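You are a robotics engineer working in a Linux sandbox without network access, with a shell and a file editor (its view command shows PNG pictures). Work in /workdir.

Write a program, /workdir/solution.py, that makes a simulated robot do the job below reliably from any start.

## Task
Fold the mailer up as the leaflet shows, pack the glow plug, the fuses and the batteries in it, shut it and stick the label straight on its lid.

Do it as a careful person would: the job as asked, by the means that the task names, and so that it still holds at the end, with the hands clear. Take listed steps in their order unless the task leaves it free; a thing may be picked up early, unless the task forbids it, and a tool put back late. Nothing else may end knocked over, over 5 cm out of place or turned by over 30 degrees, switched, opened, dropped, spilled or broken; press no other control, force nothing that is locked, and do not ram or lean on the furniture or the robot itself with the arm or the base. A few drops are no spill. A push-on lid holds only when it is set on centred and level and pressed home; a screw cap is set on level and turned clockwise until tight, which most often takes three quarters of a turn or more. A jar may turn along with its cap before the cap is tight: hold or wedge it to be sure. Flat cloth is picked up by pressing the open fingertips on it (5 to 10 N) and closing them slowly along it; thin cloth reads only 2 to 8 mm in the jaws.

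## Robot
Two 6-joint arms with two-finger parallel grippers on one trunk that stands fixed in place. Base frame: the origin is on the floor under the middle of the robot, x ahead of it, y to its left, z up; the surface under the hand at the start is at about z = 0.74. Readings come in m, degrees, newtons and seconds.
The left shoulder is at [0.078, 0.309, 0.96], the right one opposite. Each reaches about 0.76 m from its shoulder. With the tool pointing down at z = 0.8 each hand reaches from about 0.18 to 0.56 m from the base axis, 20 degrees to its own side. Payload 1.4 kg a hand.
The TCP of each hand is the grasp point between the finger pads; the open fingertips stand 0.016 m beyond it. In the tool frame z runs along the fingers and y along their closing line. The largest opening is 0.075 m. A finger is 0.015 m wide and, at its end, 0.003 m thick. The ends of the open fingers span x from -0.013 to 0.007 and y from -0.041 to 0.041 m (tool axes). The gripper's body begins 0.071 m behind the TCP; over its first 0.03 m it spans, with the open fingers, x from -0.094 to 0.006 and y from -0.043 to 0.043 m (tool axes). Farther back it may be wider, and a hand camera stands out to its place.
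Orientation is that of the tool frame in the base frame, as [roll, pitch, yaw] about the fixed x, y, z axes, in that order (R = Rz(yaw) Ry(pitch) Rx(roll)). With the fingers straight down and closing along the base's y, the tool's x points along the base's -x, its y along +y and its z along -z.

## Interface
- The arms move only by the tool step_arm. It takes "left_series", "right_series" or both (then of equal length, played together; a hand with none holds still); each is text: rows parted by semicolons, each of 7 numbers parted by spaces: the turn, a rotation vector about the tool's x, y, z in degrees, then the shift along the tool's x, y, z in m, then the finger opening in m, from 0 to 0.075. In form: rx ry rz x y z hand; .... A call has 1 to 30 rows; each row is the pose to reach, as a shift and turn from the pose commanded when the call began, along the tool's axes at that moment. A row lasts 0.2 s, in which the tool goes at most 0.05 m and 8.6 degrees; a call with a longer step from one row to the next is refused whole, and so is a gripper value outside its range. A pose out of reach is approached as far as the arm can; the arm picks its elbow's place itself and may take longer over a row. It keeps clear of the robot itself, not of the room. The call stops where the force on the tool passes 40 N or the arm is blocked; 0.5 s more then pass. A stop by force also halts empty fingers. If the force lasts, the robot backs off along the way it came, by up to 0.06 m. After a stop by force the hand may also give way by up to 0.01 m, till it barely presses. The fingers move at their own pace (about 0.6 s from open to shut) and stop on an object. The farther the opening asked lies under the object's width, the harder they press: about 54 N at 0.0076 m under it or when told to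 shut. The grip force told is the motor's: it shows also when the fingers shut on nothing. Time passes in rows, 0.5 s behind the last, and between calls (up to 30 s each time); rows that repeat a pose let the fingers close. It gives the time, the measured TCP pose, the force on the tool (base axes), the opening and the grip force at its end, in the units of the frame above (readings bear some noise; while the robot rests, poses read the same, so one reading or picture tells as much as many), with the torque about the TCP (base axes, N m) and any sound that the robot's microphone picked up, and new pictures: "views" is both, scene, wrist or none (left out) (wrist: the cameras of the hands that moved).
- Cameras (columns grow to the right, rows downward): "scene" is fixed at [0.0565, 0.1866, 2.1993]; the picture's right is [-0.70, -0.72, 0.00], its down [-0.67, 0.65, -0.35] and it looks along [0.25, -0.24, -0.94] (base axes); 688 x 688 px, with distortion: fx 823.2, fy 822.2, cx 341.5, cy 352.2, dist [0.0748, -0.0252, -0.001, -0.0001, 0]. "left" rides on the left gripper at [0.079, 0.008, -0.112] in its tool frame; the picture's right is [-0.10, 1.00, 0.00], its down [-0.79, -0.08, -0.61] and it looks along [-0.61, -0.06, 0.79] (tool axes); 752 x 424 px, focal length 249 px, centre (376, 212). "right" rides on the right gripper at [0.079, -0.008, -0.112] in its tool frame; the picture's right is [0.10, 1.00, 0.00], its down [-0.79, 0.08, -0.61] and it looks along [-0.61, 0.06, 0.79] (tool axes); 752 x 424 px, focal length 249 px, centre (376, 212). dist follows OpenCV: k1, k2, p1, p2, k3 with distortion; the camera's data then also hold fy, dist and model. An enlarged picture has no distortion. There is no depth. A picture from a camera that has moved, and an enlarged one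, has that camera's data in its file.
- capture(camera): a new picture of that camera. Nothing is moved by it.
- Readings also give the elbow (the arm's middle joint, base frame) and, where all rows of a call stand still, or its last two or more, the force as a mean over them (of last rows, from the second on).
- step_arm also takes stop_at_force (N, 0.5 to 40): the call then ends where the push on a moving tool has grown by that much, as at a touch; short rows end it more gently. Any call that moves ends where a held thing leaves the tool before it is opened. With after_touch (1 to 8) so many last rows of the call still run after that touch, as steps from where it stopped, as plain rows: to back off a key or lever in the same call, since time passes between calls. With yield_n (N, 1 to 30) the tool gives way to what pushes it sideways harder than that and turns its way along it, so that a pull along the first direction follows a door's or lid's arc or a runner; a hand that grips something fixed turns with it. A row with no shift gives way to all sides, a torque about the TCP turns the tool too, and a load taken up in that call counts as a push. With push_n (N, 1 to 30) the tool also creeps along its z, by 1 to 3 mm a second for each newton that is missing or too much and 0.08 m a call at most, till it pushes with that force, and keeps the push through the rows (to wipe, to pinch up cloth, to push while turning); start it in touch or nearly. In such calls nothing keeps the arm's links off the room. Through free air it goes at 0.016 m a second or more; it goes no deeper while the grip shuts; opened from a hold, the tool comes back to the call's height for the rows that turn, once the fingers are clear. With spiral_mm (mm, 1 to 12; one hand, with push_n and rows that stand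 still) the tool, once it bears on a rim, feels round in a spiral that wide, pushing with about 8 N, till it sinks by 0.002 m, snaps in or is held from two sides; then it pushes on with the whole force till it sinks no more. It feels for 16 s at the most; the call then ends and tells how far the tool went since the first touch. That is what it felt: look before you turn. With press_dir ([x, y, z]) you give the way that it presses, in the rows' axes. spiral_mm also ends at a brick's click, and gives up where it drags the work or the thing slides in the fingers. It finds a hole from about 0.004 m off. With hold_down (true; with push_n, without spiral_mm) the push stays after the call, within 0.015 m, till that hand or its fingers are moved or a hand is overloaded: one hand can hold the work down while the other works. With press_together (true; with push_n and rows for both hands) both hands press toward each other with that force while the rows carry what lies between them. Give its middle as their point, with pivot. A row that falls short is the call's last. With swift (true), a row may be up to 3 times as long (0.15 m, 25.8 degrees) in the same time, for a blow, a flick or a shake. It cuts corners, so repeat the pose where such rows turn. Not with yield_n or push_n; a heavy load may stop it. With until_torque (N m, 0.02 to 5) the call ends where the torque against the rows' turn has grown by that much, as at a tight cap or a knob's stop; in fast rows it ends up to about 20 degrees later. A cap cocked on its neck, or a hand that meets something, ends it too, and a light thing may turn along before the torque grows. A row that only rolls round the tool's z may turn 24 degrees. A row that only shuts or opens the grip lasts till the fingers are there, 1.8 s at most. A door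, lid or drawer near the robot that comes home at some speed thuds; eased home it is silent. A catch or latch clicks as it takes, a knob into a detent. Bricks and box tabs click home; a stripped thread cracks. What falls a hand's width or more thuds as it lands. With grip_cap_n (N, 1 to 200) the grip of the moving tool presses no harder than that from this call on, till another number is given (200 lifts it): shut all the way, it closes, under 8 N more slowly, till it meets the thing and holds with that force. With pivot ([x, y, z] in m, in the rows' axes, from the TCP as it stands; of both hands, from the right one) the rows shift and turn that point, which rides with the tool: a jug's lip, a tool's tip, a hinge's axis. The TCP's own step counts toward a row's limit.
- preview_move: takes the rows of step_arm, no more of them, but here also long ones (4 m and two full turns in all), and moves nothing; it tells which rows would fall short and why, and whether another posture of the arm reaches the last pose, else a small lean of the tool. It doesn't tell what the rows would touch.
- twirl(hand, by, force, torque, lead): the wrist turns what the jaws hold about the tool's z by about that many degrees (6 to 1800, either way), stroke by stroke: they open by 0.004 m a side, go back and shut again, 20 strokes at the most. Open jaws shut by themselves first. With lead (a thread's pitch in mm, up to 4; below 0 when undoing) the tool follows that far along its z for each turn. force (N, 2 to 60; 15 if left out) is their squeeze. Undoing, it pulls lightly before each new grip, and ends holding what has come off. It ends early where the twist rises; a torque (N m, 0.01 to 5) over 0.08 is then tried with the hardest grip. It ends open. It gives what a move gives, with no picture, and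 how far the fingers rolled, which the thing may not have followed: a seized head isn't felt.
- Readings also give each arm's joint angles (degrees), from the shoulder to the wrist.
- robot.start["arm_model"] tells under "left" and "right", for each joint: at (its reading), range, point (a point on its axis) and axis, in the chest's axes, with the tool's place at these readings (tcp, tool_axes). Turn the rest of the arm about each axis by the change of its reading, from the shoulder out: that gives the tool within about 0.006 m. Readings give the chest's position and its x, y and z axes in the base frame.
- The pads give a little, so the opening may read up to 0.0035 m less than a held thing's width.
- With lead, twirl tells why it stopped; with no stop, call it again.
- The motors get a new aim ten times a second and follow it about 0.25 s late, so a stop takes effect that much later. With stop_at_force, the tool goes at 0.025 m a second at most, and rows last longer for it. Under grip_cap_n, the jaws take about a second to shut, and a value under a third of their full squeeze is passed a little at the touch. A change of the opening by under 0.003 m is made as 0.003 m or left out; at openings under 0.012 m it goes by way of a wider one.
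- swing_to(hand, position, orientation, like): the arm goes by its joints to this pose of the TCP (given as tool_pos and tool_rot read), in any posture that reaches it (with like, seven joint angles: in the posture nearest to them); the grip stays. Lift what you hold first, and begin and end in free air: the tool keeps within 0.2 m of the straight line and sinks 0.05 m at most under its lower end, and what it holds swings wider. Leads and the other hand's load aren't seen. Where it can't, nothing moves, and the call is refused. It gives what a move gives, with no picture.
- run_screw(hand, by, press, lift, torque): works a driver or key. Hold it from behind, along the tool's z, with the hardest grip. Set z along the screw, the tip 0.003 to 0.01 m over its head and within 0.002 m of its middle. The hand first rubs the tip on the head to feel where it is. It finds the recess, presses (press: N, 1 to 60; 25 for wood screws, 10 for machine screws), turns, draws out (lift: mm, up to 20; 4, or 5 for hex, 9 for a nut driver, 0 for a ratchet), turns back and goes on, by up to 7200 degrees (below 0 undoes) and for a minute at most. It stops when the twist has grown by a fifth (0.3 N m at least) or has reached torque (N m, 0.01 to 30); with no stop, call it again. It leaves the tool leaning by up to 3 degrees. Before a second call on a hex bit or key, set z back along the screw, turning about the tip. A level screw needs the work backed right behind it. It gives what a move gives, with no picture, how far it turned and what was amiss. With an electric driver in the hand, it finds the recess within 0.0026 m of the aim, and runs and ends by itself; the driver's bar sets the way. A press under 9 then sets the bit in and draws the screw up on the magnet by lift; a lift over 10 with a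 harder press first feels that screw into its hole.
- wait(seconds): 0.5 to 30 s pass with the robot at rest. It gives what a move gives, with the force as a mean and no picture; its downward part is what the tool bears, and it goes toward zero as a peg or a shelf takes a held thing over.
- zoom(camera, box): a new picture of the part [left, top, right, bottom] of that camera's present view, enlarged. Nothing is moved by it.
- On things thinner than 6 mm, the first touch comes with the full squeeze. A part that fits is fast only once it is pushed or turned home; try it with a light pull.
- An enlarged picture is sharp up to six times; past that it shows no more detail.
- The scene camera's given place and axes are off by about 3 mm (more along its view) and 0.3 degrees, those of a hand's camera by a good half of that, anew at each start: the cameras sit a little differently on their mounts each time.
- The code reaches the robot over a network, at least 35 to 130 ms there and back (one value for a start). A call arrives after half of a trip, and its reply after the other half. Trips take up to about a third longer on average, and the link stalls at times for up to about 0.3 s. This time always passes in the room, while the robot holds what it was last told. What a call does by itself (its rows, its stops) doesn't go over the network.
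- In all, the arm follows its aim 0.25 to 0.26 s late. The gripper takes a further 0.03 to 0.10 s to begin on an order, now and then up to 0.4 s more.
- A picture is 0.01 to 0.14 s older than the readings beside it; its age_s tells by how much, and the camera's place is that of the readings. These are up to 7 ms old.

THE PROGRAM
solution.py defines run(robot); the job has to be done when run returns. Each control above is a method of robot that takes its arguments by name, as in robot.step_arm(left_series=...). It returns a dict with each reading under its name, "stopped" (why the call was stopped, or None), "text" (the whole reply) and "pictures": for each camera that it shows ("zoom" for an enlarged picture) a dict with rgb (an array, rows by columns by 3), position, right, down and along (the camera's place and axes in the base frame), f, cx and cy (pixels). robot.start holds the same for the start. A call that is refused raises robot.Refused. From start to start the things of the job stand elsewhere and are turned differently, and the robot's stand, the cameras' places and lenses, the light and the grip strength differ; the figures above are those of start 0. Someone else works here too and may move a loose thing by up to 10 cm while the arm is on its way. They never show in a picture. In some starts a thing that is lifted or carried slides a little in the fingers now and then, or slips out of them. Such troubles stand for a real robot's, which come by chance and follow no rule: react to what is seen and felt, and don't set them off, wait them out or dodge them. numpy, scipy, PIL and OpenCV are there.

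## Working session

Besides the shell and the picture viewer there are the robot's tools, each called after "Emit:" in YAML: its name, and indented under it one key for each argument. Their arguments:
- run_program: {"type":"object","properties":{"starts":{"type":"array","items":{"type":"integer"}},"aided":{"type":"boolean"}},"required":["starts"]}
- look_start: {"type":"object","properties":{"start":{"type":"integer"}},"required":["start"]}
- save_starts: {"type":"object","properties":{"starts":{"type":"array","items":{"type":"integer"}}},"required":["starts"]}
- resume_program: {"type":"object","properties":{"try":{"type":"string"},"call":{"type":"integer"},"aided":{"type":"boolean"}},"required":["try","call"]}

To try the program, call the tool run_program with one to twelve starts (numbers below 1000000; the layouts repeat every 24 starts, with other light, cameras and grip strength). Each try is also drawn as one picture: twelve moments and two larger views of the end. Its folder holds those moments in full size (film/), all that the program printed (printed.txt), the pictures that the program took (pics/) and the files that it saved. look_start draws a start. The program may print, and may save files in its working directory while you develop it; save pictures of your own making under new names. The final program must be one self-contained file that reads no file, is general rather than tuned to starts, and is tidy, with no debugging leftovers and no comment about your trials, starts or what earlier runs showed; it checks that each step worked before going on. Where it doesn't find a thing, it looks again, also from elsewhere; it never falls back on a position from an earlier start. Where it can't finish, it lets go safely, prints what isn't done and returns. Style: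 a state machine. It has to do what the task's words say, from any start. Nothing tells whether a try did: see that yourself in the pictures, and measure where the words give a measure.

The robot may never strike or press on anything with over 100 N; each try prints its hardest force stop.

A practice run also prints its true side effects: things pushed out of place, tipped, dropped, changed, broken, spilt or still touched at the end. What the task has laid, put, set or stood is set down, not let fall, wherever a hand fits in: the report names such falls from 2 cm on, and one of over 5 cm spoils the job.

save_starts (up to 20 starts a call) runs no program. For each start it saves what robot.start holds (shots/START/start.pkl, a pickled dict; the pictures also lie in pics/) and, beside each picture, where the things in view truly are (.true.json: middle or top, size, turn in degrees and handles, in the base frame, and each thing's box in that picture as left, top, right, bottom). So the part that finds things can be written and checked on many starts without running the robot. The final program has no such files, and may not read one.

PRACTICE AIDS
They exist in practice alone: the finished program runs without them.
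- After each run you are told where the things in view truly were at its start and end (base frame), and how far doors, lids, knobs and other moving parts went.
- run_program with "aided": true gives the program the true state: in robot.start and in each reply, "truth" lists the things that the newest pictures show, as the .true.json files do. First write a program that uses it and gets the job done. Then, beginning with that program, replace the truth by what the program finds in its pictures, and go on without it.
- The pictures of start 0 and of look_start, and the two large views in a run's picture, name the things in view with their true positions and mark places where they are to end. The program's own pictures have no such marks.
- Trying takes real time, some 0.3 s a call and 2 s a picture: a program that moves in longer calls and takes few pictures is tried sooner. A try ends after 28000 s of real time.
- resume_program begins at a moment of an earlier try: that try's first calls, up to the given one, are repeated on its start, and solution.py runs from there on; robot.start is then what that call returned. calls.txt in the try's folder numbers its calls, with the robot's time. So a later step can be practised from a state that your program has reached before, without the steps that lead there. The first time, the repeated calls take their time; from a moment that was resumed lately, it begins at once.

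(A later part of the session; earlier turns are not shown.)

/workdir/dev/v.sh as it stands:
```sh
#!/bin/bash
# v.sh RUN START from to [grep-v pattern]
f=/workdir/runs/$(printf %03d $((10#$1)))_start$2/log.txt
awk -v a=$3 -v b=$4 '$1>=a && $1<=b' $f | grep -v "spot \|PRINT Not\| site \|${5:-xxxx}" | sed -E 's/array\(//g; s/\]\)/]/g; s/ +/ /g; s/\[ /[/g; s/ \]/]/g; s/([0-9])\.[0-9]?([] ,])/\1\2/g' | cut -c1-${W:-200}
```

```bash
cd /workdir; cat src/40_skills.py
```

```text
# ---------------------------------------------------------------- skills

HOLD = 22       # the force with which a hand holds the mailer down
DRAG = 10       # that with which a fingertip bears on what it drags


def shelf_distance(X):
    """How near points come to the shelf that the robot's arms stand on."""
    return np.max([X[:, 0] - 155, abs(X[:, 1]) - 425, X[:, 2] - 170], 0).min()


def apart(X, Y):
    return cKDTree(X).query(Y)[0].min()


def longest(tracks):
    """Of hands, each with a track, the first with the longest one."""
    arm, track = max(tracks, key=lambda entry: len(entry[1]))
    if len(track) < 2:
        raise Trouble('the mailer is out of reach')
    return arm, track


class Worker:
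    """The movements that the job is made of. Poses are given in the mailer's frame."""

    def __init__(self, robot):
        self.rig = Rig(robot)
        self.left, self.right = self.rig.arms['left'], self.rig.arms['right']
        self.hand = {1: self.right, -1: self.left}
        self.mailer = Tracker(self.rig)
        self.angles = self.mailer.angles
        self.cartons, self.label = goods(), Label()
        self.things = self.cartons + [self.label]
        self.near, self.far = 348, 625      # from where to where ahead of the robot the table is known to be free

    def at(self, T):
        return self.mailer.M @ T

    def way(self, v):
        return self.mailer.M[:3, :3] @ v

    def where(self, arm):
        return inv(self.mailer.M) @ arm.true_pose()

    @staticmethod
    def up(arm, height):
        """The path on which a hand eases off and rises to a height."""
        path = Path(arm).by(NO_FORCE, rows=1 + int(np.linalg.norm(arm.force) > 8))
        rise = height - path.pose[2, 3]
        return path.by(UP * rise) if rise > 3 else path

    def room(self, X, but=None):
        """How near points come to the robot's own shelf or the things on the table."""
        things = [thing.distance(X).min() for thing in self.things if thing.T is not None and thing is not but]
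        return min([shelf_distance(X)] + things)

    def clearance(self, arm, poses, shape=None, but=None):
        """How near a hand in these poses comes to the mailer or to anything else."""
        X = np.vstack([arm.body(T, shape) for T in poses])
        return min(self.room(X, but), card_distance(self.angles, apply(inv(self.mailer.M), X)))

    def other(self, arm):
        return self.left if arm is self.right else self.right

    def nearest_first(self):
        return (self.left, self.right) if self.mailer.M[1, 3] > 0 else (self.right, self.left)

    def route(self, arm, T, height=80, alone=True):
        """A path that rises to a height and goes on to a pose of the base frame, by a detour where it must."""
        other = self.other(arm).body(self.other(arm).true_pose())

        def room(poses):
            hands = [apart(arm.body(step), other) - 14 for step in poses if alone]
            return min([self.clearance(arm, poses)] + hands)

        start = self.up(arm, height).pose
        enough = min(22, room([start, T]) - 3)
        detours = [np.zeros(3), UP * 70, self.way([0, -110, 0]), np.array([-70, 0, 30]), np.array([-110, 0, 90]), np.array([0, 90 * arm.side, 20])]
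        ways = [(shifted(start, a), shifted(T, b)) for a in detours for b in detours]
        paths = []
        for A, B in sorted(ways, key=lambda w: gap(start, w[0])[0] + gap(*w)[0] + gap(w[1], T)[0]):
            path = self.up(arm, height).grip(0)
            first = len(path.rows) - 1
            if all(max(gap(start, step)) <= 1 or arm.posture(step) is not None for step in (A, B, T)):
                for step in (A, B, T):
                    if max(gap(path.pose, step)) > 1.5:
                        path.swing(step)
                paths.append((room([arm.forward(row[0]) for row in path.rows[first:]]), path))
                if paths[-1][0] >= enough:
                    break
        if not paths:
            raise Trouble('the %s hand cannot reach its place' % arm.name)
        return max(paths, key=lambda entry: entry[0])[1]

    def go(self, *goals, height=80, **options):
        """Takes hands to poses of the base frame. One waits for the other as long as it takes to keep them apart."""
        paths = [self.route(arm, T, height, len(goals) == 1) for arm, T in goals]
        if len(paths) == 2:
            tracks = [[path.arm.body(path.arm.forward(row[0])) for row in path.rows] for path in paths]

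            def merit(delay):
                n = max(map(len, tracks)) + abs(delay)
                rows = [np.clip(np.arange(n) - max(0, way * delay), 0, len(track) - 1) for track, way in zip(tracks, (1, -1))]
                return min(45, *[apart(tracks[0][i], tracks[1][j]) for i, j in zip(*rows)]) - abs(delay) / 10

            delay = max((0, 4, -4, 9, -9, len(tracks[1]), -len(tracks[0])), key=merit)
            paths[delay < 0].rows[:0] = paths[delay < 0].rows[:1] * abs(delay)
        self.rig.play(*paths, **options)
        for arm, T in goals:
            if arm.slack or gap(arm.true_pose(), T)[0] > 25:
                LOG('RESYNC', arm.name, arm.slack, (arm.true_pose() - T)[:3, 3])
                self.rig.swing_to(arm, arm.aim - arm.offset)

    def park(self, *arms):
        """Takes hands out to their own sides, from where their cameras overlook the mailer."""
        y = np.clip(self.mailer.M[1, 3], -100, 140)
        self.go(*[(arm, pose([300, y + 305 * arm.side, 190], attitude(130 * arm.side, (150 * arm.side, 12)))) for arm in arms])

    def look(self):
        """Checks the mailer's place and creases with the hands' cameras."""
        if not self.mailer.observe(*map(self.rig.picture, HANDS)):
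            raise Trouble('the mailer is not to be seen')

    def approach(self, height, *goals, **options):
        """Takes hands to this height above their places and looks; again if the mailer has been moved."""
        for _ in range(3):
            before = self.mailer.M
            self.go(*[(arm, self.at(raised(T, height))) for arm, T in goals], height=max(height, 80), **options)
            self.look()
            if max(gap(before, self.mailer.M)) < 15:
                return
        raise Trouble('the mailer does not lie still')

    def hold(self, arm, T, force, against=NO_FORCE):
        """A hand comes down on the card and presses."""
        T = self.at(T)
        against = self.way(against)
        path = Path(arm).grip(0).to(shifted(T, UP * 12), rows=3).dwell().to(T, -UP * 2, rows=2).dwell()
        self.rig.play(path.to(T, (against - UP * force) / 2, rows=2))
        if abs(arm.true_pose()[2, 3] - T[2, 3]) > 14:
            raise Trouble('the %s hand did not come down on the card' % arm.name)
        excess = np.clip(arm.felt[2] - force / 2, -4, 10)
        self.rig.play(Path(arm).to(T, against - UP * (force - excess), rows=2))
        REP('hold', arm)

    def pinch(self, arm, T, depth=45, force=30):
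        """Takes a panel between the fingers."""
        self.rig.play(Path(arm).grip(30).to(self.at(shifted(T, -T[:3, 2] * depth)), rows=2).to(self.at(T), step=15))
        self.rig.settle(arm, self.at(T), 2.5)
        self.rig.play(Path(arm).grip(0).dwell(3), grip_cap_n=force)
        REP('pinched', arm)
        if arm.width < 1:
            raise Trouble('the fingers missed the card')

    def unpinch(self, arm):
        path = Path(arm).to(arm.true_pose(), rows=2).grip(30).dwell(3)
        self.rig.play(path.by(-path.pose[:3, 2] * 60), grip_cap_n=200)

    def clamp(self, arm, sign):
        """Draws the ears at one side together, which stands the front and the back wall upright."""
        bias = 0
        for _ in range(5):
            walls = np.array([self.angles[name] for name in WALLS])
            reach = next((r for r in range(35, 45) if on_ears(self.angles, sign, r)[1] < OPEN), 45)
            path = Path(arm)
            for t in np.r_[0, 0, np.linspace(0, 1, 9)]:
                T, opening = on_ears({**self.angles, **dict(zip(WALLS, walls + t * (94 - walls)))}, sign, reach)
                above = not path.rows
                path.grip(opening).to(self.at(shifted(T, [0, bias, 10 * above])), -UP * min(14, 1.5 * len(path.rows)), rows=1 + 2 * above)
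            self.rig.play(path.dwell())
            REP('clamped', arm)
            self.mailer.expect({name: 88 for name in WALLS}, UNSURE)
            self.look()
            front, back = (self.angles[name] for name in WALLS)
            if min(front, back) > 85:
                return
            bias += np.clip(0.25 * (front - back), -2.5, 2.5)
            self.rig.play(self.up(arm, 80))
            self.mailer.expect({name: min(self.angles[name], 76) for name in WALLS}, 6)
            self.look()
        raise Trouble('the front and the back wall do not come upright')

    def withdraw(self, height, *arms):
        self.rig.play(*[self.up(arm, height) for arm in arms])
        self.look()

    def touch(self, move):
        """One hand holds the mailer, and the other comes against the card where the bend begins."""
        arm, holder, bend = self.hand[move.sign], self.hand[-move.sign], move.bend
        touch, aside = bend.pose(bend.start), bend.aside(bend.start)
        above, beside = move.above, move.beside
        if move.holding == 'pinch':
            self.park(arm)
            self.approach(90, (holder, move.held))
            self.pinch(holder, move.held)
            self.rig.play(Path(holder).to(holder.true_pose(), -UP * 16, rows=2))
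            self.approach(80, (arm, above))
        elif move.holding == 'clamp':
            self.approach(90, (holder, move.held), (arm, above))
            self.clamp(holder, -move.sign)
        else:
            self.approach(80, (holder, move.held), (arm, above))
            self.hold(holder, move.held, np.clip(4.5 * bend.push, 19, HOLD), aside * min(6, 2 + bend.inward))
        self.mailer.expect({name: self.angles[name] for name in bend.outcome(bend.start)}, 5)
        self.mailer.expect({bend.crease: bend.start}, UNSURE)
        height = touch[2, 3] - standing(touch[:3, :3], 0, 0, 0, bend.opening(bend.start))[2, 3]
        down = -UP * np.interp(height, [0, 3], [3.5 if isinstance(bend, Lift) else 1, 0])
        path = Path(arm).grip(bend.opening(bend.start)).to(self.at(above)).to(self.at(blend(above, beside, 0.75))).to(self.at(beside), down, rows=2)
        self.rig.play(path.to(self.at(touch), down - self.way(aside) * bend.inward, rows=3).dwell())
        error = self.where(arm)[:3, 3] - touch[:3, 3]
        LOG('touch', bend.crease, error, 'F', self.mailer.M[:3, :3].T @ arm.felt)
        if isinstance(bend, Lift):
            bend.shift = np.clip(error, -6, 6)

    def follow(self, arm, bend, start, goal):
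        path = Path(arm)
        for angle in np.linspace(start, goal, int((goal - start) / 11) + 2)[1:]:
            path.grip(bend.opening(angle)).to(self.at(bend.pose(angle)), self.way(bend.force(angle)), 10 if isinstance(bend, Lift) else 30)
        return path

    def stroke(self, arm, bend, goal):
        """Bends a crease towards the goal, harder while the fingers lag behind, and tells the angle reached."""
        angles = np.arange(bend.start, goal + 30)
        places = np.array([bend.pose(angle)[:3, 3] for angle in angles])
        marks = [bend.start] + [mark for mark in (60, 100, 125) if bend.start + 20 < mark < goal - 12] + [goal] * 4
        for start, mark in zip(marks, marks[1:]):
            self.rig.play(self.follow(arm, bend, start, mark))
            here = self.where(arm)[:3, 3]
            misses = np.linalg.norm(places - here, axis=1)
            reached = angles[misses.argmin()]
            REP('   stroke %.0f/%.0f off %.0f push %.1f out %.1f' % (reached, mark, misses.min(), bend.push, bend.outward), arm)
            if misses.min() > 32 or reached > goal - 2 - bend.inward / 2:
                break
            along, across = bend.directions(reached)
            bend.push += np.clip(0.2 * (bend.pose(mark)[:3, 3] - here) @ across, -1, 2)
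            if reached > 50:
                bend.outward += np.clip(0.2 * (places[misses.argmin()] - here) @ along, -1, 1.5)
        return reached

    def release(self, arm, bend, angle):
        """The fingers go back with the card until it stays, and get clear of it."""
        path, rest = Path(arm), bend.left_at(angle)
        for step in np.linspace(angle, rest, int((angle - rest) / 15) + 2)[1:]:
            path.to(self.at(shifted(bend.pose(step), bend.aside(step) * 12 * isinstance(bend, Lift))))
        self.mailer.expect(bend.outcome(angle), 6)
        self.rig.play(path.by(self.way(bend.aside(rest)) * 12).by(-path.pose[:3, 2] * 55))

    def fold(self, move):
        """Bends a crease past the angle at which it is to stay, lets it set, and looks at it."""
        arm = self.hand[move.sign]
        self.touch(move)
        reached = self.stroke(arm, move.bend, move.goal)
        if move.goal > 60:
            self.rig.wait(3)
            REP('   dwell', arm)
        self.release(arm, move.bend, reached)
        self.let_off(move)

    def let_off(self, move):
        """Both hands rise from the mailer after a move, and look at it."""
        arm, holder = self.hand[move.sign], self.hand[-move.sign]
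        if move.holding == 'pinch':
            self.rig.play(self.up(arm, 90))
            self.unpinch(holder)
        self.withdraw(90, arm, holder)

    def prise(self, move):
        """Presses on the card, draws the other finger in to a flat panel's edge, and tips the hand back."""
        arm, bend = self.hand[move.sign], move.bend
        self.park(self.other(arm))
        self.approach(50, (arm, bend.first))
        T = self.at(bend.first)
        self.rig.play(Path(arm).grip(OPEN).to(shifted(T, UP * 8), rows=3))
        self.rig.settle(arm, shifted(T, UP * 8))
        self.rig.play(Path(arm).to(T, -UP * 2, rows=2).to(T, -UP * 20, rows=3).dwell())
        self.rig.play(Path(arm).grip(OPEN - 13).dwell(3), grip_cap_n=30)
        REP('prise', arm)
        bend.first, bend.width = pose(self.where(arm)[:3, 3], bend.first[:3, :3]), arm.width
        rest = bend.left_at(move.goal)
        path = Path(arm).grip(40).dwell(2)
        for angle in np.linspace(bend.start, move.goal, 8)[1:]:
            path.to(self.at(bend.pose(angle)), -UP * 21)
        self.rig.play(path.dwell(2), grip_cap_n=9)
        REP('prised', arm)
        self.mailer.expect({bend.crease: rest}, UNSURE)
        path = Path(arm).to(self.at(bend.pose(rest)), -UP * 4)
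        self.rig.play(path.grip(OPEN).dwell(2).by(self.way(AWAY[bend.panel]) * 4).by(UP * 60), grip_cap_n=200)
        self.look()

    def roll(self, move):
        """Raises a side, rolls it in and draws its tabs into their slots. Tells how many of them clicked."""
        arm, roll = self.hand[move.sign], move.bend
        self.touch(move)
        self.rig.play(self.follow(arm, roll, roll.start, 220).dwell(2))
        REP('curled', arm)
        self.rig.play(self.follow(arm, roll, 220, move.goal).dwell())
        REP('rolled', arm)
        before, here = self.rig.clicks, arm.true_pose()[:3, 3]
        here[2] = min(here[2], 20)
        for pinch in (8, 6, 10, 5, 8):
            if self.squeeze(arm, roll.sign, here):
                self.draw_down(arm, pinch)
            if self.rig.clicks > before:
                break
            self.rig.play(Path(arm).to(arm.true_pose()).grip(arm.width + 6).dwell())
        self.rig.play(Path(arm).to(arm.true_pose(), rows=2).grip(arm.width + 22).dwell(2))
        self.rig.play(self.up(arm, 80 if self.rig.clicks > before else 115), grip_cap_n=200)
        REP('up', arm)
        self.mailer.know(roll.outcome(move.goal), 3)
        if self.rig.clicks == before:
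            self.mailer.expect({roll.crease: 57, roll.top: 50, roll.panel: 62}, UNSURE)
        self.let_off(move)
        return self.rig.clicks - before

    def squeeze(self, arm, sign, place):
        """Shuts a double wall, and tells whether it did. The hand rocks outward meanwhile, which lifts the tabs over the base."""
        inward, outward, upright = (pose(place, self.way(leaning(31, lean, sign))) for lean in (-7, 4, 0))
        self.rig.play(Path(arm).to(inward, step=10).grip(0).dwell(2).to(outward, rows=3).dwell().to(upright).dwell(), grip_cap_n=25)
        REP('squeezed', arm)
        return arm.width < 11

    def draw_down(self, arm, pinch):
        """Grips a shut double wall so lightly that the fingers slide down it, and take the inner wall along."""
        self.rig.play(Path(arm).to(arm.true_pose()).grip(arm.width + 4).dwell())
        self.rig.play(Path(arm).grip(0).dwell(4), grip_cap_n=pinch)
        REP('regripped %d' % pinch, arm)
        self.rig.play(Path(arm).by(-UP * 2, force=-UP * 21, rows=5).dwell())
        REP('slid', arm)

    def seat(self, arm, sign, y):
        """Presses a double wall down by its top, which drives its tabs home."""
        T = standing(leaning(28, 0, sign), sign * 88.5, y, WALL + 1)
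        self.approach(85, (arm, T))
        self.hold(arm, T, 18)
        self.rig.play(Path(arm).dwell(3))
        self.withdraw(85, arm)

    def crease_flap(self, arm, holder, sign):
        """Takes the flap between the fingers and turns it over as far as the wrist allows."""
        def grasp(lid, flap):
            return self.at(on_flap({**self.angles, 'lid': lid, 'flap': flap}, sign))

        def through(*stages):
            path = Path(arm)
            for lid, flap in between(stages):
                path.to(grasp(lid, flap))
            return path

        T = on_flap(self.angles, sign)
        self.approach(80, (arm, shifted(T, -T[:3, 2] * 55)), (holder, on_wall(-sign)))
        self.hold(holder, on_wall(-sign), 20)
        start = self.angles['lid'], self.angles['flap']
        self.pinch(arm, on_flap(self.angles, sign), 52)
        far = next(flap for flap in range(104, 60, -2) if arm.solve(grasp(-14, flap + 4), arm.aim)[1] < 1)
        self.rig.play(through(start, (-14, far)).dwell(2))
        REP('turned %d' % far, arm)
        self.rig.wait(2)
        self.rig.play(through((-14, far), (0, KEPT * far)))
        self.unpinch(arm)
        self.mailer.expect({'flap': KEPT * far, 'lid': 0}, UNSURE)
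        self.withdraw(90, holder)

    def astride(self, arm, sign, panel, *stages):
        """The path through stages of lid angle, flap angle, the hand's lean, its opening and its downward push."""
        path = Path(arm)
        for lid, flap, lean, opening, push in between(stages):
            T = on_corner({**self.angles, 'lid': lid, 'flap': flap}, sign, lean, opening, panel)
            path.grip(opening).to(self.at(T), -UP * push)
        return path

    def tuck(self, arm, sign):
        """Pinches the corner of lid and flap, and brings it down so that the flap goes in behind the front wall."""
        self.approach(0, (arm, shifted(on_corner(self.angles, sign, 10, 46, 'flap'), UP * 30)))
        lid, flap = self.angles['lid'], self.angles['flap']
        T = self.at(on_corner(self.angles, sign, 10, 46, 'flap'))
        self.rig.play(Path(arm).grip(46).to(shifted(T, UP * 15), rows=3))
        self.rig.settle(arm, shifted(T, UP * 15), 2)
        self.rig.play(Path(arm).to(T, -UP, rows=2))
        REP('landed', arm)
        self.rig.play(self.astride(arm, sign, 'flap', (lid, flap, 10, 46, 1), (max(lid, 5), flap + 15, 10, 46, 5), (max(lid, 8), 95, 8, 46, 5),
                                   (max(lid, 14), 118, 3, 44, 5), (max(lid, 24), 120, 0, 36, 5), (max(lid, 30), 132, 5, 26, 3), (45, 132, 20, 26, 2.5),
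                                   (72, 130, 45, 26, 2)), grip_cap_n=15)
        REP('over', arm)
        self.rig.play(self.astride(arm, sign, 'lid', (72, 130, 45, 26, 2), (76, 100, 18, 36, 3), (80, 95, 15, 56, 4), (91, 90, 15, 56, 14)).dwell(3), grip_cap_n=200)
        self.rig.play(self.up(arm, 140))
        self.mailer.expect({'lid': 88, 'flap': 90}, UNSURE)
        self.look()

    def passable(self, arm, poses):
        """These poses, up to the first in which a hand cannot work on the mailer."""
        def fits(T):
            home, X = arm.points[0] - T[:3, 3], arm.body(T, UPPER_POINTS)
            return (abs(wrap(bearing(T[:3, 0]) - bearing(home))) < 120 and np.linalg.norm(home[:2]) < 575
                    and X[:, 2].min() > 15 and shelf_distance(X) > 30 and self.room(arm.body(T)) > 12
                    and all(arm.posture(step) is not None for step in (T, raised(T, 90))))

        return list(takewhile(fits, poses))

    def trail(self, arm, spot, course):
        """The poses in which a fingertip can follow a spot of the mailer along a course, as far as it can."""
        places, best = [apply(M, spot) for M in course], []
        places = list(takewhile(lambda place: place[0] > self.near and np.linalg.norm((place - arm.points[0])[:2]) < 590, places))
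        if len(places) < 2:
            return best
        home = bearing(arm.points[0] - places[0])
        for lean, camera in product((22, 36, 10, 50), (0, 50 * arm.side, -50 * arm.side, 95 * arm.side, -95 * arm.side)):
            poses = [standing(attitude(home + camera, (home, lean)), *place) for place in places]
            if len(best) < len(poses) and self.passable(arm, [poses[len(best)]]) and self.clearance(arm, poses[:1], UPPER_POINTS) > 12:
                best = max(best, self.passable(arm, poses), key=len)
        return best

    def land(self, *tracks):
        """Sets shut fingers down, with care, at the starts of their tracks, and presses."""
        self.rig.play(*[Path(arm).grip(0).to(shifted(track[0], UP * 12), rows=3) for arm, track in tracks])
        for arm, track in tracks:
            self.rig.settle(arm, shifted(track[0], UP * 12), 2)
        self.rig.play(*[Path(arm).to(track[0], -UP * 2, rows=2).to(track[0], -UP * DRAG, rows=3).dwell() for arm, track in tracks])
        LOG('landed', *[((arm.true_pose() - track[0])[:3, 3], arm.felt) for arm, track in tracks])

    def haul(self, *tracks, down=0.0):
        """Hands follow their tracks in step, pressing down with this force, and make up for their lag in the end."""
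        paths = [Path(arm) for arm, _ in tracks]
        for path, (_, track) in zip(paths, tracks):
            for A, B in zip(track, track[1:]):
                step = (B - A)[:3, 3]
                path.to(B, down * (0.5 * step / max(np.linalg.norm(step), 8) - UP), 45, rows=2)
        self.rig.play(*[path.dwell() for path in paths])
        for _ in range(2):
            lags = [(arm, (track[-1] - arm.true_pose())[:3, 3] * [1, 1, 0]) for arm, track in tracks]
            REP('hauling lag %s' % [round(np.linalg.norm(lag)) for _, lag in lags], *[arm for arm, _ in lags])
            if not 5 < max(np.linalg.norm(lag) for _, lag in lags) < 40:
                break
            self.rig.play(*[Path(arm).by(lag, force=arm.force, rows=2).dwell() for arm, lag in lags])

    def lift_off(self, *arms):
        """Hands that have slid something relax where they are, and rise."""
        self.rig.play(*[Path(arm).to(arm.true_pose(), rows=3).by(UP * 80) for arm in arms])

    def reach_for(self, *tracks):
        """Takes hands above the starts of their tracks. Tells whether the mailer still lies where it did, and the tracks as they now lie."""
        before = self.mailer.M
        self.approach(90, *[(arm, inv(before) @ track[0]) for arm, track in tracks])
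        if max(gap(before, self.mailer.M)) > 20:
            return []
        return [(arm, [self.at(inv(before) @ T) for T in track]) for arm, track in tracks]

    def steer(self, course):
        """Takes the mailer by its front wall along a course of poses, as far as one grip reaches."""
        tracks = [(arm, self.passable(arm, [M @ on_front(self.angles, camera, 18, 15) for M in course]))
                  for camera in (0, 180) for arm in self.nearest_first()]
        arm, track = longest(tracks)
        G = inv(course[0]) @ track[0]
        self.park(self.other(arm))
        if self.reach_for((arm, track)):
            self.pinch(arm, G, force=20)
            held, start = shifted(G, (self.where(arm) - G)[:3, 3] * [1, 1, 0]), arm.true_pose()
            self.haul((arm, [M @ held for M in course[:len(track)]]))
            self.mailer.follow(held[:3, 3], arm.true_pose()[:3, 3], turn_of((arm.true_pose() @ inv(start))[:3, :3])[2])
            self.unpinch(arm)
            self.look()

    def slide(self, course):
        """Slides the mailer along a straight course with a fingertip, as far as it reaches."""
        spots = sorted(flat_spots(self.angles), key=lambda spot: np.linalg.norm(spot - MIDDLE[:3, 3]))[:6]
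        arm, track = longest((arm, self.trail(arm, spot, course)) for spot in spots for arm in self.nearest_first())
        self.park(self.other(arm))
        self.drag_mailer((arm, track))

    def swivel(self, course):
        """Turns the mailer along a course with a fingertip of each hand, as far as they reach."""
        def clear(ends):
            lines = [np.linspace(arm.points[0], T[:3, 3], 12)[:, :2] for arm, T in zip(arms, ends)]
            return apart(*lines) > 170 and apart(*[arm.body(T) for arm, T in zip(arms, ends)]) > 60

        def leverage(steps):
            return (len(steps) - 1) * gap(*steps[0])[0] if steps else 0

        arms, best = (self.left, self.right), []
        pairs = product(*[[self.trail(arm, spot, course[:9]) for spot in flat_spots(self.angles)] for arm in arms])
        for steps in sorted((list(zip(*pair)) for pair in pairs), key=leverage, reverse=True):
            if leverage(steps) > leverage(best):
                best = max(best, list(takewhile(clear, steps)), key=leverage)
        if not best:
            raise Trouble('the mailer is out of reach')
        self.drag_mailer(*zip(arms, zip(*best)))

    def drag_mailer(self, *tracks):
        """Fingertips drag the mailer along their tracks. It slips a little under them."""
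        LOG('tracks', *[(arm.name, (inv(self.mailer.M) @ track[0])[:2, 3], track[0][:2, 3], track[-1][:2, 3], len(track), round(bearing(track[0][:3, 0])), round(np.degrees(np.arccos(-track[0][2, 2])))) for arm, track in tracks])
        if tracks := self.reach_for(*tracks):
            self.land(*tracks)
            before = np.array([arm.true_pose()[:3, 3] for arm, _ in tracks])
            self.haul(*tracks, down=DRAG)
            after = before + 0.8 * ([arm.true_pose()[:3, 3] for arm, _ in tracks] - before)
            twist = wrap(bearing(after[-1] - after[0]) - bearing(before[-1] - before[0]))
            self.mailer.follow(apply(inv(self.mailer.M), before.mean(0)), after.mean(0), twist)
            LOG('hauled', self.mailer.x[24:27], true_place())
            self.lift_off(*[arm for arm, _ in tracks])
            self.look()
```

```bash
cd /workdir; cat src/50_plan.py src/60_job.py
```

```text
# ---------------------------------------------------------------- room to work in

CLOSING_PLACE = flat_pose(424, -5, -90)
AMPLE, ENOUGH = 24, 11              # the margin that a move is planned with, and that it is still made with


def legs(*stops):
    """Poses, close together, that lead from each stop to the next."""
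    poses = [stops[0]]
    for A, B in zip(stops, stops[1:]):
        distance, angle = gap(A, B)
        poses += [blend(A, B, t) for t in np.linspace(0, 1, int(np.ceil(max(distance / 22, angle / 6) - 0.05)) + 1)[1:]]
    return poses


def card_points(angles, poses):
    """Points on the edges of the mailer in each of these poses."""
    X = edge_places(angles, slice(None, None, 4), np.zeros(len(EDGE_PANEL[::4])))[0]
    return np.array([apply(M, X) for M in poses])


class Planner(Packer):
    """Finds the places at which the mailer can be worked on, and the ways to get it there and the cartons out of the way."""

    def __init__(self, robot):
        super().__init__(robot)
        self.side = 1           # where the lid lies while the front and the back wall are raised
        self.sites = {}         # by the name of a move: the mailer's place for it, and the points that it sweeps

    def swept(self, M, keys, angles):
        return np.vstack([self.hand[sign].body(M @ T) for sign, T in keys] + [card_points(angles, [M])[0]])

    def margin(self, M, keys, angles=None):
        """How well hands reach these poses with the mailer at M, and keep off the shelf and the feeder."""
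        margins = []
        for sign, T in keys:
            arm = self.hand[sign]
            q = arm.posture(M @ T)
            if q is None:
                return -100
            margins.append(3 * np.minimum(q - arm.low, arm.high - q).min())
        X = self.swept(M, keys, angles or self.angles)
        return min(*margins, shelf_distance(X), self.label.distance(X).min())

    def site(self, moves, places, start):
        """The place at which the most of these moves can be made in a row, and their number."""
        def merit(M):
            margins = []
            for move in moves:
                margins.append(self.margin(M, move.keys, move.bend.rest))
                if margins[-1] < AMPLE:
                    break
            good = [margin for margin in margins if margin >= AMPLE]
            distance, angle = gap(start, M)
            return len(good), min(good + [45] if good else margins) - distance / 12 - angle

        (count, _), M = max(((merit(M), M) for M in places), key=lambda entry: entry[0])
        return M, max(count, 1)

    def plan(self):
        """Chooses the mailer's places for all moves up to the rolled sides."""
        M = self.mailer.M
        self.near, self.far = min(self.near, M[0, 3] - 30), max(self.far, card_points(self.angles, [M])[..., 0].max() + 5)
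        options = []
        for side in (1, -1):
            moves, angles = rehearse(self.angles, lambda angles: wall_move(angles, side))
            places = [flat_pose(405, y, 90 - 90 * side) for y in range(-80, 161, 20)]
            first, count = self.site(moves, places, M)
            options.append(((count, -gap(M, first)[1]), side, moves, places))
        _, self.side, moves, places = max(options, key=lambda option: option[0])
        stages = [(moves, places), (rehearse(angles, lambda angles: ear_move(angles) or side_move(angles))[0],
                                    [flat_pose(x, y, -90) for x in (400, 420) for y in range(40, 201, 20)])]
        for moves, places in stages:
            while moves:
                goal, count = self.site(moves, places, M)
                way = card_points(moves[0].bend.rest, self.course(M, goal, moves[0].bend.rest)).reshape(-1, 3)
                for move in moves[:count]:
                    X = np.vstack([way, self.swept(goal, move.keys, move.bend.rest)])
                    self.sites[move.name], way = (goal, X[X[:, 2] < 50]), way[:0]
                LOG('site', goal[:2, 3], bearing(goal[:3, 0]), [(short(move.bend.crease), move.goal, int(self.margin(goal, move.keys, move.bend.rest))) for move in moves[:count]])
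                M, moves = goal, moves[count:]

    def course(self, M, goal, angles):
        """The mailer's poses on its way to a goal. Without a handle it slides or turns, and turns only where there is room."""
        if has_handle(angles):
            return legs(M, goal)
        start, end = M @ MIDDLE, goal @ MIDDLE
        distance, angle = gap(M, goal)
        if angle < (12 if distance > 25 else 4):
            return legs(M, shifted(M, (goal - M)[:3, 3]))
        pivots = [T[:3, 3] for T in (start, end) if 380 < T[0, 3] < 475 and -60 < T[1, 3] < 170]
        options = []
        for pivot in pivots + [(x, y, 0) for x in (390, 415, 440, 465) for y in range(-40, 161, 25)]:
            poses = [T @ inv(MIDDLE) for T in legs(start, pose(pivot, start[:3, :3]), pose(pivot, end[:3, :3]), end)]
            X = card_points(angles, poses)
            lack = (np.maximum(0, 28 - self.label.distance(X).min(1)) + np.maximum(0, X[..., 0].max(1) - self.far)
                    + np.maximum(0, 160 - X[..., 0].min(1)))
            slides = sum(np.linalg.norm(T[:3, 3] - pivot) > 1 for T in (start, end))
            options.append((len(poses) + 12 * slides + lack.sum() / 2, poses))
        return min(options, key=lambda option: option[0])[1]

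    def in_the_way(self, X):
        return [carton for carton in self.cartons if not carton.packed and carton.T is not None and carton.distance(X).min() < 24]

    def way_out(self, carton, zone, later):
        """What it costs to drag a carton out of a zone, and better out of a later one too; and the fingers' poses for it."""
        card = card_points(self.angles, [self.mailer.M])[0]
        others = np.vstack([other.rim() for other in self.cartons if other is not carton and other.T is not None] + [UP * 1000])
        least = [min(limit, carton.distance(X).min() - 1) for X, limit in ((card, 6), (others, 12))]
        options = []
        for x in range(int(np.clip(carton.T[0, 3], 310, 365)), 580, 22):
            for y in range(170, 525, 22):
                way = legs(carton.T, pose([x, y, carton.height], carton.T[:3, :3]))
                near = [np.array([carton.distance(X, T).min() for T in way]) for X in (card, others)]
                if len(way) > 1 and near[0].min() >= max(least[0], 0.5):
                    lacks = [(38 - carton.distance(X, way[-1]).min()) * weight for X, weight in ((zone, 30), (later, 5), (others, 10))]
                    options.append((22 * len(way) + np.maximum(lacks, 0).sum() + 300 * (near[1].min() < least[1]), way))
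        for cost, way in sorted(options, key=lambda option: option[0])[:40]:
            if self.carton_grasp(carton, way[-1]) is not None:
                poses = self.dragging(carton, way)
                if poses:
                    return cost, poses
        return np.inf, None

    def label_plan(self):
        """The way of holding the label, and the mailer's place, that leave the most room for peeling and laying it."""
        M, options = self.mailer.M, []
        places = [M] + [pose([425, y, 0], M[:3, :3]) for y in (0, -45, -90, -130)]
        for style in [(camera, lean, tilt) for tilt in (45, 33) for camera in (180, 0) for lean in (0, 20, -20, 40)]:
            poses = [self.label.T @ T for T in peeling(style)]
            postures = [self.right.posture(T) for T in poses]
            if any(q is None for q in postures):
                continue
            reach = min(3 * np.minimum(postures - self.right.low, self.right.high - postures).min(),
                        shelf_distance(np.vstack([self.right.body(T) for T in poses])))
            keys = [(1, T) for T in laying(style)[::3] + [shifted(laying(style)[0], UP * 45), BESIDE_LABEL]]
            keys += [(-1, T) for T in (on_label(10, 40), on_label(10, -38), shifted(on_label(10, 40), UP * 60))]
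            hands = apart(self.left.body(M @ on_label(8, 34)), self.right.body(M @ laying(style)[-1]))
            for place in places:
                merit = min(reach, self.margin(place, keys), hands - 25, 30) - gap(M, place)[0] / 25 - abs(style[1]) / 10 - (45 - style[2]) / 3
                options.append((merit, style, place))
        if not options:
            raise Trouble('the label is out of reach')
        LOG('label plan', max(options, key=lambda option: option[0])[:2])
        return max(options, key=lambda option: option[0])[1:]


# ---------------------------------------------------------------- the job

class GiveUp(Exception):
    """A step has failed too often."""


class Job(Planner):
    """The state machine. Each state does one thing and names the next state; take_stock goes by what has been seen."""

    def __init__(self, robot):
        super().__init__(robot)
        self.attempts = Counter()
        self.wanted = None          # the course on which the mailer is to be moved
        self.corrections = 0        # how many short moves of the mailer have been made in a row
        self.blocking = None        # the cartons to be moved, and the zone that they are to leave
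        self.tabs = Counter()       # by a side's sign: how many of its two tabs have clicked home
        self.inspected = False
        self.style = None           # how the label is held
        self.label_state = 'on the feeder'

    def run(self):
        state = 'survey'
        try:
            while state != 'done':
                state = self.step(state)
        except GiveUp as reason:
            print('Stopped:', reason)
            self.leave()
        for _, work in self.undone():
            print('Not done:', work)

    def step(self, state):
        try:
            return getattr(self, state)()
        except (Trouble, self.rig.robot.Refused) as trouble:
            LOG('TROUBLE', state, trouble)
            self.attempt('trouble in ' + state, 8, str(trouble))
            return 'recover'

    def attempt(self, name, limit, reason='it does not succeed'):
        """Counts an attempt at something, and tells how many went before."""
        self.attempts[name] += 1
        if self.attempts[name] > limit:
            raise GiveUp('%s: %s' % (name, reason))
        return self.attempts[name] - 1

    def undone(self):
        """The states whose work is not done, in their order, each with its work."""
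        angles, shut = self.angles, self.angles['lid'] > 80
        steps = [('raise_walls', 'raising the front and the back wall', wall_move(angles, self.side)),
                 ('fold_ears', 'folding the ears in', ear_move(angles)),
                 ('seat_tabs', 'pressing the tabs home', self.unseated()),
                 ('roll_sides', 'rolling the side walls in', side_move(angles)),
                 ('pack', 'packing the goods', not all(carton.packed for carton in self.cartons)),
                 ('fold_wings', 'folding the wings of the lid', not shut and wing_move(angles)),
                 ('fold_flap', 'folding the tuck flap', not shut and angles['flap'] < 42),
                 ('shut_lid', 'shutting the lid', not shut),
                 ('peel_label', 'peeling the label off', self.label_state == 'on the feeder'),
                 ('lay_label', 'laying the label on the lid', self.label_state in ('on the feeder', 'in the hand')),
                 ('smooth_label', 'sticking the label down straight', self.label_state != 'stuck')]
        return [(state, work) for state, work, pending in steps if pending]

    def unseated(self):
        return [sign for sign in SIDES if rolled(self.angles, sign) and self.tabs[sign] < 2]

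    def take_stock(self):
        return (self.undone() + [('finish', '')])[0][0]

    # -------- getting ready

    def survey(self):
        pictures = {name: Picture(data, name) for name, data in self.rig.robot.start['pictures'].items()}
        self.mailer.place(450, 0, 0)
        self.mailer.place(*self.mailer.search(pictures['scene'], (450, 0, 0), 200, 180), 6, 3)
        self.mailer.observe(pictures['scene'])
        self.mailer.observe(pictures['left'], pictures['right'])
        for thing in self.things:
            self.spot(thing, pictures['scene'])
        for arm in self.hand.values():
            self.rig.swing_to(arm, arm.posture(pose([330, 250 * arm.side, 170], attitude(150 * arm.side))))
        self.look()
        return 'lay_plan'

    def lay_plan(self):
        missing = [thing for thing in self.things if thing.T is None]
        if missing:
            self.find(*missing)
            self.park(self.left, self.right)
        self.plan()
        return 'take_stock'

    def head_for(self, goal, X=None):
        """The state that brings the mailer nearer to a goal, or clears the way there and the points X of cartons."""
        self.wanted = self.course(self.mailer.M, goal, self.angles)
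        zone = card_points(self.angles, self.wanted).reshape(-1, 3)
        return self.clear(zone if X is None else np.vstack([zone, X])) or 'move_mailer'

    def clear(self, zone):
        """The state that clears a zone of cartons, or None if there are none in it."""
        self.blocking = self.in_the_way(zone), zone
        return 'move_carton' if self.blocking[0] else None

    def move_carton(self):
        self.attempt('moving the cartons', 24)
        cartons, zone = self.blocking
        later = np.vstack([zone] + [X for name, (_, X) in self.sites.items() if name not in self.attempts and not self.inspected])
        ways = [(*self.way_out(carton, zone, later), carton) for carton in cartons]
        _, poses, carton = min(ways, key=lambda way: way[0])
        if poses is None:
            raise Trouble('the %s cannot be moved' % carton.name)
        LOG('drag', carton.name, poses[0][:2, 3], poses[-1][:2, 3], [round(way[0]) for way in ways if way[1]])
        if self.right.true_pose()[1, 3] > -150:
            self.park(self.right)
        self.drag(carton, poses)
        return 'take_stock'

    def move_mailer(self):
        self.attempt('moving the mailer', 20)
        LOG('move', self.wanted[0][:2, 3], bearing(self.wanted[0][:3, 0]), '->', self.wanted[-1][:2, 3], bearing(self.wanted[-1][:3, 0]))
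        course = self.wanted
        self.corrections = self.corrections + 1 if len(course) < 4 else 0
        turns = [gap(A, B)[1] > 0.1 for A, B in zip(course, course[1:])]
        leg = course[:(turns + [not turns[0]]).index(not turns[0]) + 1]
        if has_handle(self.angles):
            self.steer(course)
        elif turns[0]:
            self.swivel(leg)
        else:
            self.slide(leg)
        return 'take_stock'

    def lies_at(self, goal, distance, angle):
        """Whether the mailer lies within these bounds of a goal. They widen with each small correction that falls short."""
        return (gap(self.mailer.M, goal) < np.array([distance, angle]) * (1 + self.corrections / 4)).all()

    def make_room(self, move):
        """The state that makes room for a move, or None if it can be made where the mailer lies."""
        M, goal = self.mailer.M, self.sites[move.name][0]
        needed = 0 if self.lies_at(goal, 12, 5) else ENOUGH
        if self.lies_at(goal, 6, 4) or self.lies_at(goal, np.inf, 13) and self.margin(M, move.keys) > needed:
            return self.clear(self.swept(M, move.keys, self.angles))
        return self.head_for(goal, self.swept(goal, move.keys, self.angles))

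    def make_ready_to_close(self):
        """The state that brings the mailer to where it is packed and shut, or None if it is there."""
        return None if self.lies_at(CLOSING_PLACE, 20, 7) else self.head_for(CLOSING_PLACE)

    # -------- folding

    def make(self, move):
        if state := self.make_room(move):
            return state
        self.attempt(move.name, 5)
        if isinstance(move.bend, Roll):
            self.count_tabs(move.sign, self.roll(move))
        elif isinstance(move.bend, Prise):
            self.prise(move)
        else:
            self.fold(move)
        return 'take_stock'

    def raise_walls(self):
        return self.make(wall_move(self.angles, self.side))

    def fold_ears(self):
        return self.make(ear_move(self.angles))

    def roll_sides(self):
        return self.make(side_move(self.angles))

    def seat_tabs(self):
        sign = self.unseated()[0]
        before, clicks = self.attempt('the tabs on the ' + SIDES[sign], 8), self.rig.clicks
        self.seat(self.hand[sign], sign, (0, -26, 22)[before % 3])
        self.count_tabs(sign, self.rig.clicks - clicks + 2 * (before % 3 == 2))
        return 'take_stock'

    def count_tabs(self, sign, clicks):
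        """Two tabs in their slots lock a side, and two locked sides the walls between them."""
        self.tabs[sign] += clicks
        if self.tabs[sign] >= 2 and rolled(self.angles, sign):
            self.mailer.know(double_wall(sign), 0)
        if min(self.tabs[1], self.tabs[-1]) >= 2 and not side_move(self.angles):
            self.mailer.know(dict.fromkeys(WALLS, 90), 0)

    # -------- packing

    def pack(self):
        if self.load:
            return 'set_carton_in'
        if state := self.make_ready_to_close():
            return state
        loose = [carton for carton in self.cartons if not carton.packed]
        if not self.inspected or any(carton.T is None for carton in loose):
            self.park(self.left)
            self.go((self.right, self.at(shifted(on_wall(1), [60, -10, 90]))))
            self.find(*loose)
            self.inspected = True
        next_ones = loose[:1] if loose[0].in_front else loose
        for carton in next_ones:
            G = self.carton_grasp(carton, carton.T)
            if G is not None:
                self.attempt('picking up the ' + carton.name, 8)
                self.pick(carton, G)
                return 'pack'
        self.blocking = next_ones, card_points(self.angles, [self.mailer.M])[0]
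        return 'move_carton'

    def set_carton_in(self):
        self.set_in()
        return 'check_packing'

    def check_packing(self):
        T = self.inspect()
        alone = not any(carton.packed for carton in self.cartons[1:])
        if T is not None and self.cartons[0].packed and alone and T[1, 3] > -24 and self.attempt('making room inside', 9) < 3:
            self.nudge(T)
            return 'check_packing'
        for carton in self.cartons:
            carton.T = None if carton.packed else carton.T
        return 'take_stock'

    # -------- shutting and labelling

    def fold_wings(self):
        if state := self.make_ready_to_close():
            return state
        move = wing_move(self.angles)
        self.attempt(move.name, 4)
        self.fold(move)
        return 'take_stock'

    def fold_flap(self):
        if state := self.make_ready_to_close():
            return state
        self.attempt('folding the flap', 4)
        self.crease_flap(self.right, self.left, 1)
        return 'take_stock'

    def shut_lid(self):
        self.attempt('shutting the lid', 4)
        self.tuck(self.right, 1)
        return 'take_stock'

    def peel_label(self):
        self.style, place = self.label_plan()
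        if not self.lies_at(place, 20, 5):
            return self.head_for(place)
        self.attempt('peeling the label', 6)
        self.park(self.left)
        if self.peel(self.style):
            self.label_state = 'in the hand'
        return 'take_stock'

    def lay_label(self):
        self.attempt('laying the label', 3)
        self.lay(self.style)
        self.label_state = 'on the lid'
        return 'take_stock'

    def smooth_label(self):
        self.attempt('smoothing the label', 2, 'it is not seen to lie straight on the lid')
        self.smooth()
        T = self.label_on_lid()
        if T is not None and abs(wrap(bearing(T[:3, 0]), 180)) < 10:
            self.label_state = 'stuck'
        return 'take_stock'

    def finish(self):
        self.park(self.left, self.right)
        self.look()
        return 'take_stock' if self.undone() else 'done'

    # -------- when something has gone wrong

    def let_go(self, arm):
        """A hand that carries nothing eases off, opens if it grips the card, and backs away."""
        path = Path(arm).to(arm.true_pose(), rows=2)
        if arm.width > 1:
            path.grip(max(arm.opening, arm.width + 14)).dwell(3)
        self.rig.play(path.by(UP * 25 - path.pose[:3, 2] * 35 if path.pose[2, 3] < 150 else -path.pose[:3, 2] * 35))
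        self.rig.play(self.up(arm, 110))

    def recover(self):
        """Gets the hands clear and looks at everything afresh."""
        if self.load and self.left.width < 5:
            self.load, self.left.shape = None, HAND_POINTS
        busy = [self.left] * bool(self.load) + [self.right] * (self.label_state == 'in the hand')
        for arm in self.hand.values():
            if arm not in busy:
                self.let_go(arm)
        self.park(self.left, self.right)
        self.mailer.expect({name: self.angles[name] for name in WALLS + ('lid', 'flap') if self.angles[name] > 8}, UNSURE)
        self.mailer.disturb(10, 4)
        self.look()
        if not self.sites:
            return 'lay_plan'
        if self.load:
            return 'take_stock'
        if self.inspected and not all(carton.packed for carton in self.cartons):
            self.inspected = False
            return 'check_packing'
        self.find(*[carton for carton in self.cartons if not carton.packed])
        return 'take_stock'

    def leave(self):
        """Sets down what is held, and takes the hands away."""
        try:
            if self.load:
                self.go((self.left, shifted(self.load[1], UP * 30)))
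                self.unload(self.load[1])
            for arm in self.hand.values():
                self.let_go(arm)
            self.park(self.left, self.right)
        except (Trouble, self.rig.robot.Refused) as trouble:
            print('The hands are not clear:', trouble)


def run(robot):
    Job(robot).run()
```

```bash
cd /workdir; for s in 74; do echo == $s; W=230 dev/v.sh 78 $s 0 32; done; for s in 72 73 75 76 78 79 80; do echo == $s; grep -E "TROUBLE|^ *[0-9.]+ -- " runs/078_start$s/log.txt | awk '{ if ($2=="--") printf "%d:%s ", $1, $3; else print "\n   ", $0 }' | sed -E 's/[0-9]+:take_stock //g' | cut -c1-1200; echo; done
```

```text
== 74
 0 see1 s ok 515/39 d1,0,-0
 0 see2 lr ok 812/26 d-1,-5,-1
 4 rest 4.9
 7 see3 lr ok 869/32 d3,-3,-1
 7 -- survey > lay_plan | @391,-60,159 @394,-58,161 t0 c8
 10 -- lay_plan | @391,-60,159 @394,-58,161 t0 c11
 10 drag fuses [604 185] [563 346] [220, 198, 308]
 21 TROUBLE move_carton the left hand cannot reach its place
 21 -- move_carton > recover | @391,-60,159 @394,-58,161 t0 c16
 23 TROUBLE recover the left hand cannot reach its place
 23 -- recover > recover | @391,-60,159 @394,-58,161 t0 c19
 26 TROUBLE recover the left hand cannot reach its place
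 26 -- recover > recover | @391,-60,159 @394,-58,161 t0 c22
 28 TROUBLE recover the left hand cannot reach its place
 28 -- recover > recover | @391,-60,159 @394,-58,161 t0 c25
 28 TROUBLE recover the right hand cannot reach its place
 28 TROUBLE recover the right hand cannot reach its place
 28 TROUBLE recover the right hand cannot reach its place
 28 TROUBLE recover the right hand cannot reach its place
 28 TROUBLE recover the right hand cannot reach its place
 28 TROUBLE recover the right hand cannot reach its place
 28 PRINT Stopped: trouble in recover: the right hand cannot reach its place
 28 PRINT The hands are not clear: the right hand cannot reach its place
== 72
8:survey 36:move_carton 60:move_carton 87:move_carton 
    116.3 TROUBLE move_mailer a hand cannot follow its way
116:move_mailer 
    117.3 TROUBLE recover a hand cannot follow its way
117:recover 
    120.1 TROUBLE recover a hand cannot follow its way
120:recover 
    123.4 TROUBLE recover a hand cannot follow its way
123:recover 
    125.3 TROUBLE recover stopped in row 6 (right hand): the force on the tool passed its limit at 41 N (the readings are from after the stop); the commanded pose is now the measured one
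125:recover 
    127.4 TROUBLE recover a hand cannot follow its way
127:recover 
    130.1 TROUBLE recover a hand cannot follow its way
130:recover 142:recover 180:move_mailer 206:move_carton 245:move_mailer 282:move_mailer 314:raise_walls 347:raise_walls 379:raise_walls 412:raise_walls 445:raise_walls 478:move_mailer 514:fold_ears 546:fold_ears 581:fold_ears 611:fold_ears 634:roll_sides 659:roll_sides 742:roll_sides 
    818.7 TROUBLE roll_sides the front and the back wall do not come upright
818:roll_sides 833:recover 
    926.1 TROUBLE roll_sides the front and the back wall do not come upright
926:roll_sides 941:recover 
    1036.1 TROUBLE roll_sides the front and the back wall do not come upright
1036:roll_sides 1052:recover 1176:roll_sides 1200:roll_sides 1222:roll_sides 1250:move_mailer 1279:roll_sides 1373:roll_sides 1467:roll_sides 1559:roll_sides 1648:roll_sides 1739:roll_sides 

== 73
7:survey 35:move_carton 56:move_carton 82:move_mailer 111:move_mailer 140:move_mailer 170:raise_walls 200:raise_walls 232:raise_walls 
    258.2 TROUBLE raise_walls stopped in row 5 (left hand): the force on the tool passed its limit at 40 N (the readings are from after the stop); the commanded pose is now the measured one
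258:raise_walls 269:recover 302:raise_walls 334:raise_walls 362:move_mailer 393:fold_ears 422:fold_ears 455:fold_ears 484:fold_ears 514:move_mailer 537:roll_sides 562:roll_sides 
    603.5 TROUBLE roll_sides the right hand cannot reach its place
603:roll_sides 
    605.8 TROUBLE recover the right hand cannot reach its place
605:recover 
    605.8 TROUBLE recover the right hand cannot reach its place

    605.8 TROUBLE recover the right hand cannot reach its place

    605.8 TROUBLE recover the right hand cannot reach its place

    605.8 TROUBLE recover the right hand cannot reach its place

    605.8 TROUBLE recover the right hand cannot reach its place

    605.8 TROUBLE recover the right hand cannot reach its place

    605.8 TROUBLE recover the right hand cannot reach its place

    605.8 TROUBLE recover the right hand cannot reach its place

== 75
9:survey 39:move_carton 65:move_mailer 101:move_mailer 137:move_mailer 168:move_mailer 200:raise_walls 226:raise_walls 262:raise_walls 295:raise_walls 327:raise_walls 354:move_mailer 386:fold_ears 416:fold_ears 449:fold_ears 479:fold_ears 502:roll_sides 525:move_mailer 552:roll_sides 594:roll_sides 617:roll_sides 643:roll_sides 697:roll_sides 728:move_mailer 754:pack 772:set_carton_in 789:check_packing 807:check_packing 809:check_packing 832:pack 855:set_carton_in 861:check_packing 890:pack 910:set_carton_in 917:check_packing 963:fold_wings 1013:fold_wings 
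    1033.5 TROUBLE fold_flap the fingers missed the card
1033:fold_flap 1044:recover 1079:fold_flap 
    1105.5 TROUBLE shut_lid stopped in row 13 (right hand): the arm was blocked (hand on something outside); the commanded pose is now the measured one
1105:shut_lid 
    1116.7 TROUBLE recover the mailer is not to be seen
1116:recover 
    1133.5 TROUBLE recover the mailer is not to be seen
1133:recover 
    1149.6 TROUBLE recover the mailer is not to be seen
1149:recover 
    1165.7 TROUBLE recover the mailer is not to be seen
1165:recover 
    1182.1 TROUBLE recover the mailer is not to be seen
1182:recover 
    1197.5 TROUBLE recover the mailer is not to be seen
1197:recover 
    1213.7 TROUBLE recover the mailer is not to be seen
1213:recover 
    1229.4 TROUBLE recover the mailer is not to be seen
1229:recover 
    1244.8 TROUBLE recover the mailer is not to be seen

== 76
9:survey 12:lay_plan 32:move_carton 59:move_carton 92:move_mailer 114:move_mailer 146:raise_walls 168:move_mailer 197:raise_walls 231:raise_walls 263:raise_walls 285:move_carton 318:raise_walls 352:raise_walls 380:move_mailer 411:fold_ears 442:fold_ears 476:fold_ears 506:fold_ears 529:roll_sides 556:roll_sides 
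    647.2 TROUBLE roll_sides stopped in row 7 (right hand): the arm was blocked (hand on something outside); the commanded pose is now the measured one
647:roll_sides 661:recover 
    712.9 TROUBLE roll_sides stopped in row 8 (right hand): the arm was blocked (hand on something outside); the commanded pose is now the measured one
712:roll_sides 727:recover 756:move_mailer 811:roll_sides 835:roll_sides 864:roll_sides 
    931.5 TROUBLE roll_sides the mailer is not to be seen
931:roll_sides 950:recover 972:seat_tabs 984:seat_tabs 1000:seat_tabs 1025:move_mailer 1055:pack 1078:set_carton_in 1096:check_packing 1113:check_packing 1115:check_packing 1140:pack 1162:set_carton_in 1168:check_packing 1196:pack 1219:set_carton_in 1225:check_packing 1273:fold_wings 1317:fold_wings 1349:fold_flap 1378:shut_lid 1406:peel_label 1434:lay_label 1458:smooth_label 1466:finish 

== 78
9:survey 29:move_carton 51:move_carton 80:move_mailer 111:move_mailer 138:raise_walls 168:raise_walls 200:raise_walls 224:move_mailer 253:move_mailer 284:raise_walls 311:raise_walls 334:move_mailer 365:raise_walls 398:raise_walls 431:move_mailer 462:fold_ears 499:fold_ears 528:fold_ears 562:fold_ears 591:fold_ears 613:roll_sides 638:roll_sides 666:move_mailer 718:roll_sides 740:roll_sides 767:roll_sides 819:roll_sides 850:move_mailer 884:pack 905:set_carton_in 922:check_packing 937:check_packing 939:check_packing 966:pack 985:set_carton_in 992:check_packing 1010:pack 1036:set_carton_in 1043:check_packing 1088:fold_wings 1135:fold_wings 1178:fold_wings 1225:fold_wings 1260:fold_flap 
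    1284.4 TROUBLE shut_lid stopped in row 13 (right hand): the arm was blocked (hand on something outside); the commanded pose is now the measured one
1284:shut_lid 
    1298.9 TROUBLE recover the mailer is not to be seen
1298:recover 
    1313.4 TROUBLE recover the mailer is not to be seen
1313:recover 
    1328.5 TROUBLE recover the mailer is not to be seen
1328:recover 
    1344.1 TROUBLE recover the mailer is not to be seen
1344:recover 
    1359.9 TROUBLE recover the mailer is not to be seen
1359:recover 
    1374.2 TROUBLE recover the mailer is not to be seen
1374:recover 
    1389.1 TROUBLE recover the mailer is not to be seen
1389:recover 
    1404.8 TROUBLE recover the mailer is not to be seen
1404:recover 
    1420.2 TROUBLE recover the mailer is not to be seen

== 79
9:survey 12:lay_plan 37:move_carton 61:move_mailer 83:move_mailer 116:move_mailer 148:move_mailer 181:move_mailer 211:raise_walls 
    234.5 TROUBLE raise_walls stopped in row 2 (left hand): the force on the tool passed its limit at 40 N (the readings are from after the stop); the commanded pose is now the measured one
234:raise_walls 245:recover 268:move_mailer 290:move_mailer 320:raise_walls 344:move_mailer 374:raise_walls 407:raise_walls 438:raise_walls 467:move_mailer 499:fold_ears 527:fold_ears 557:fold_ears 588:fold_ears 618:fold_ears 

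== 80
8:survey 17:lay_plan 48:move_carton 76:move_mailer 
```

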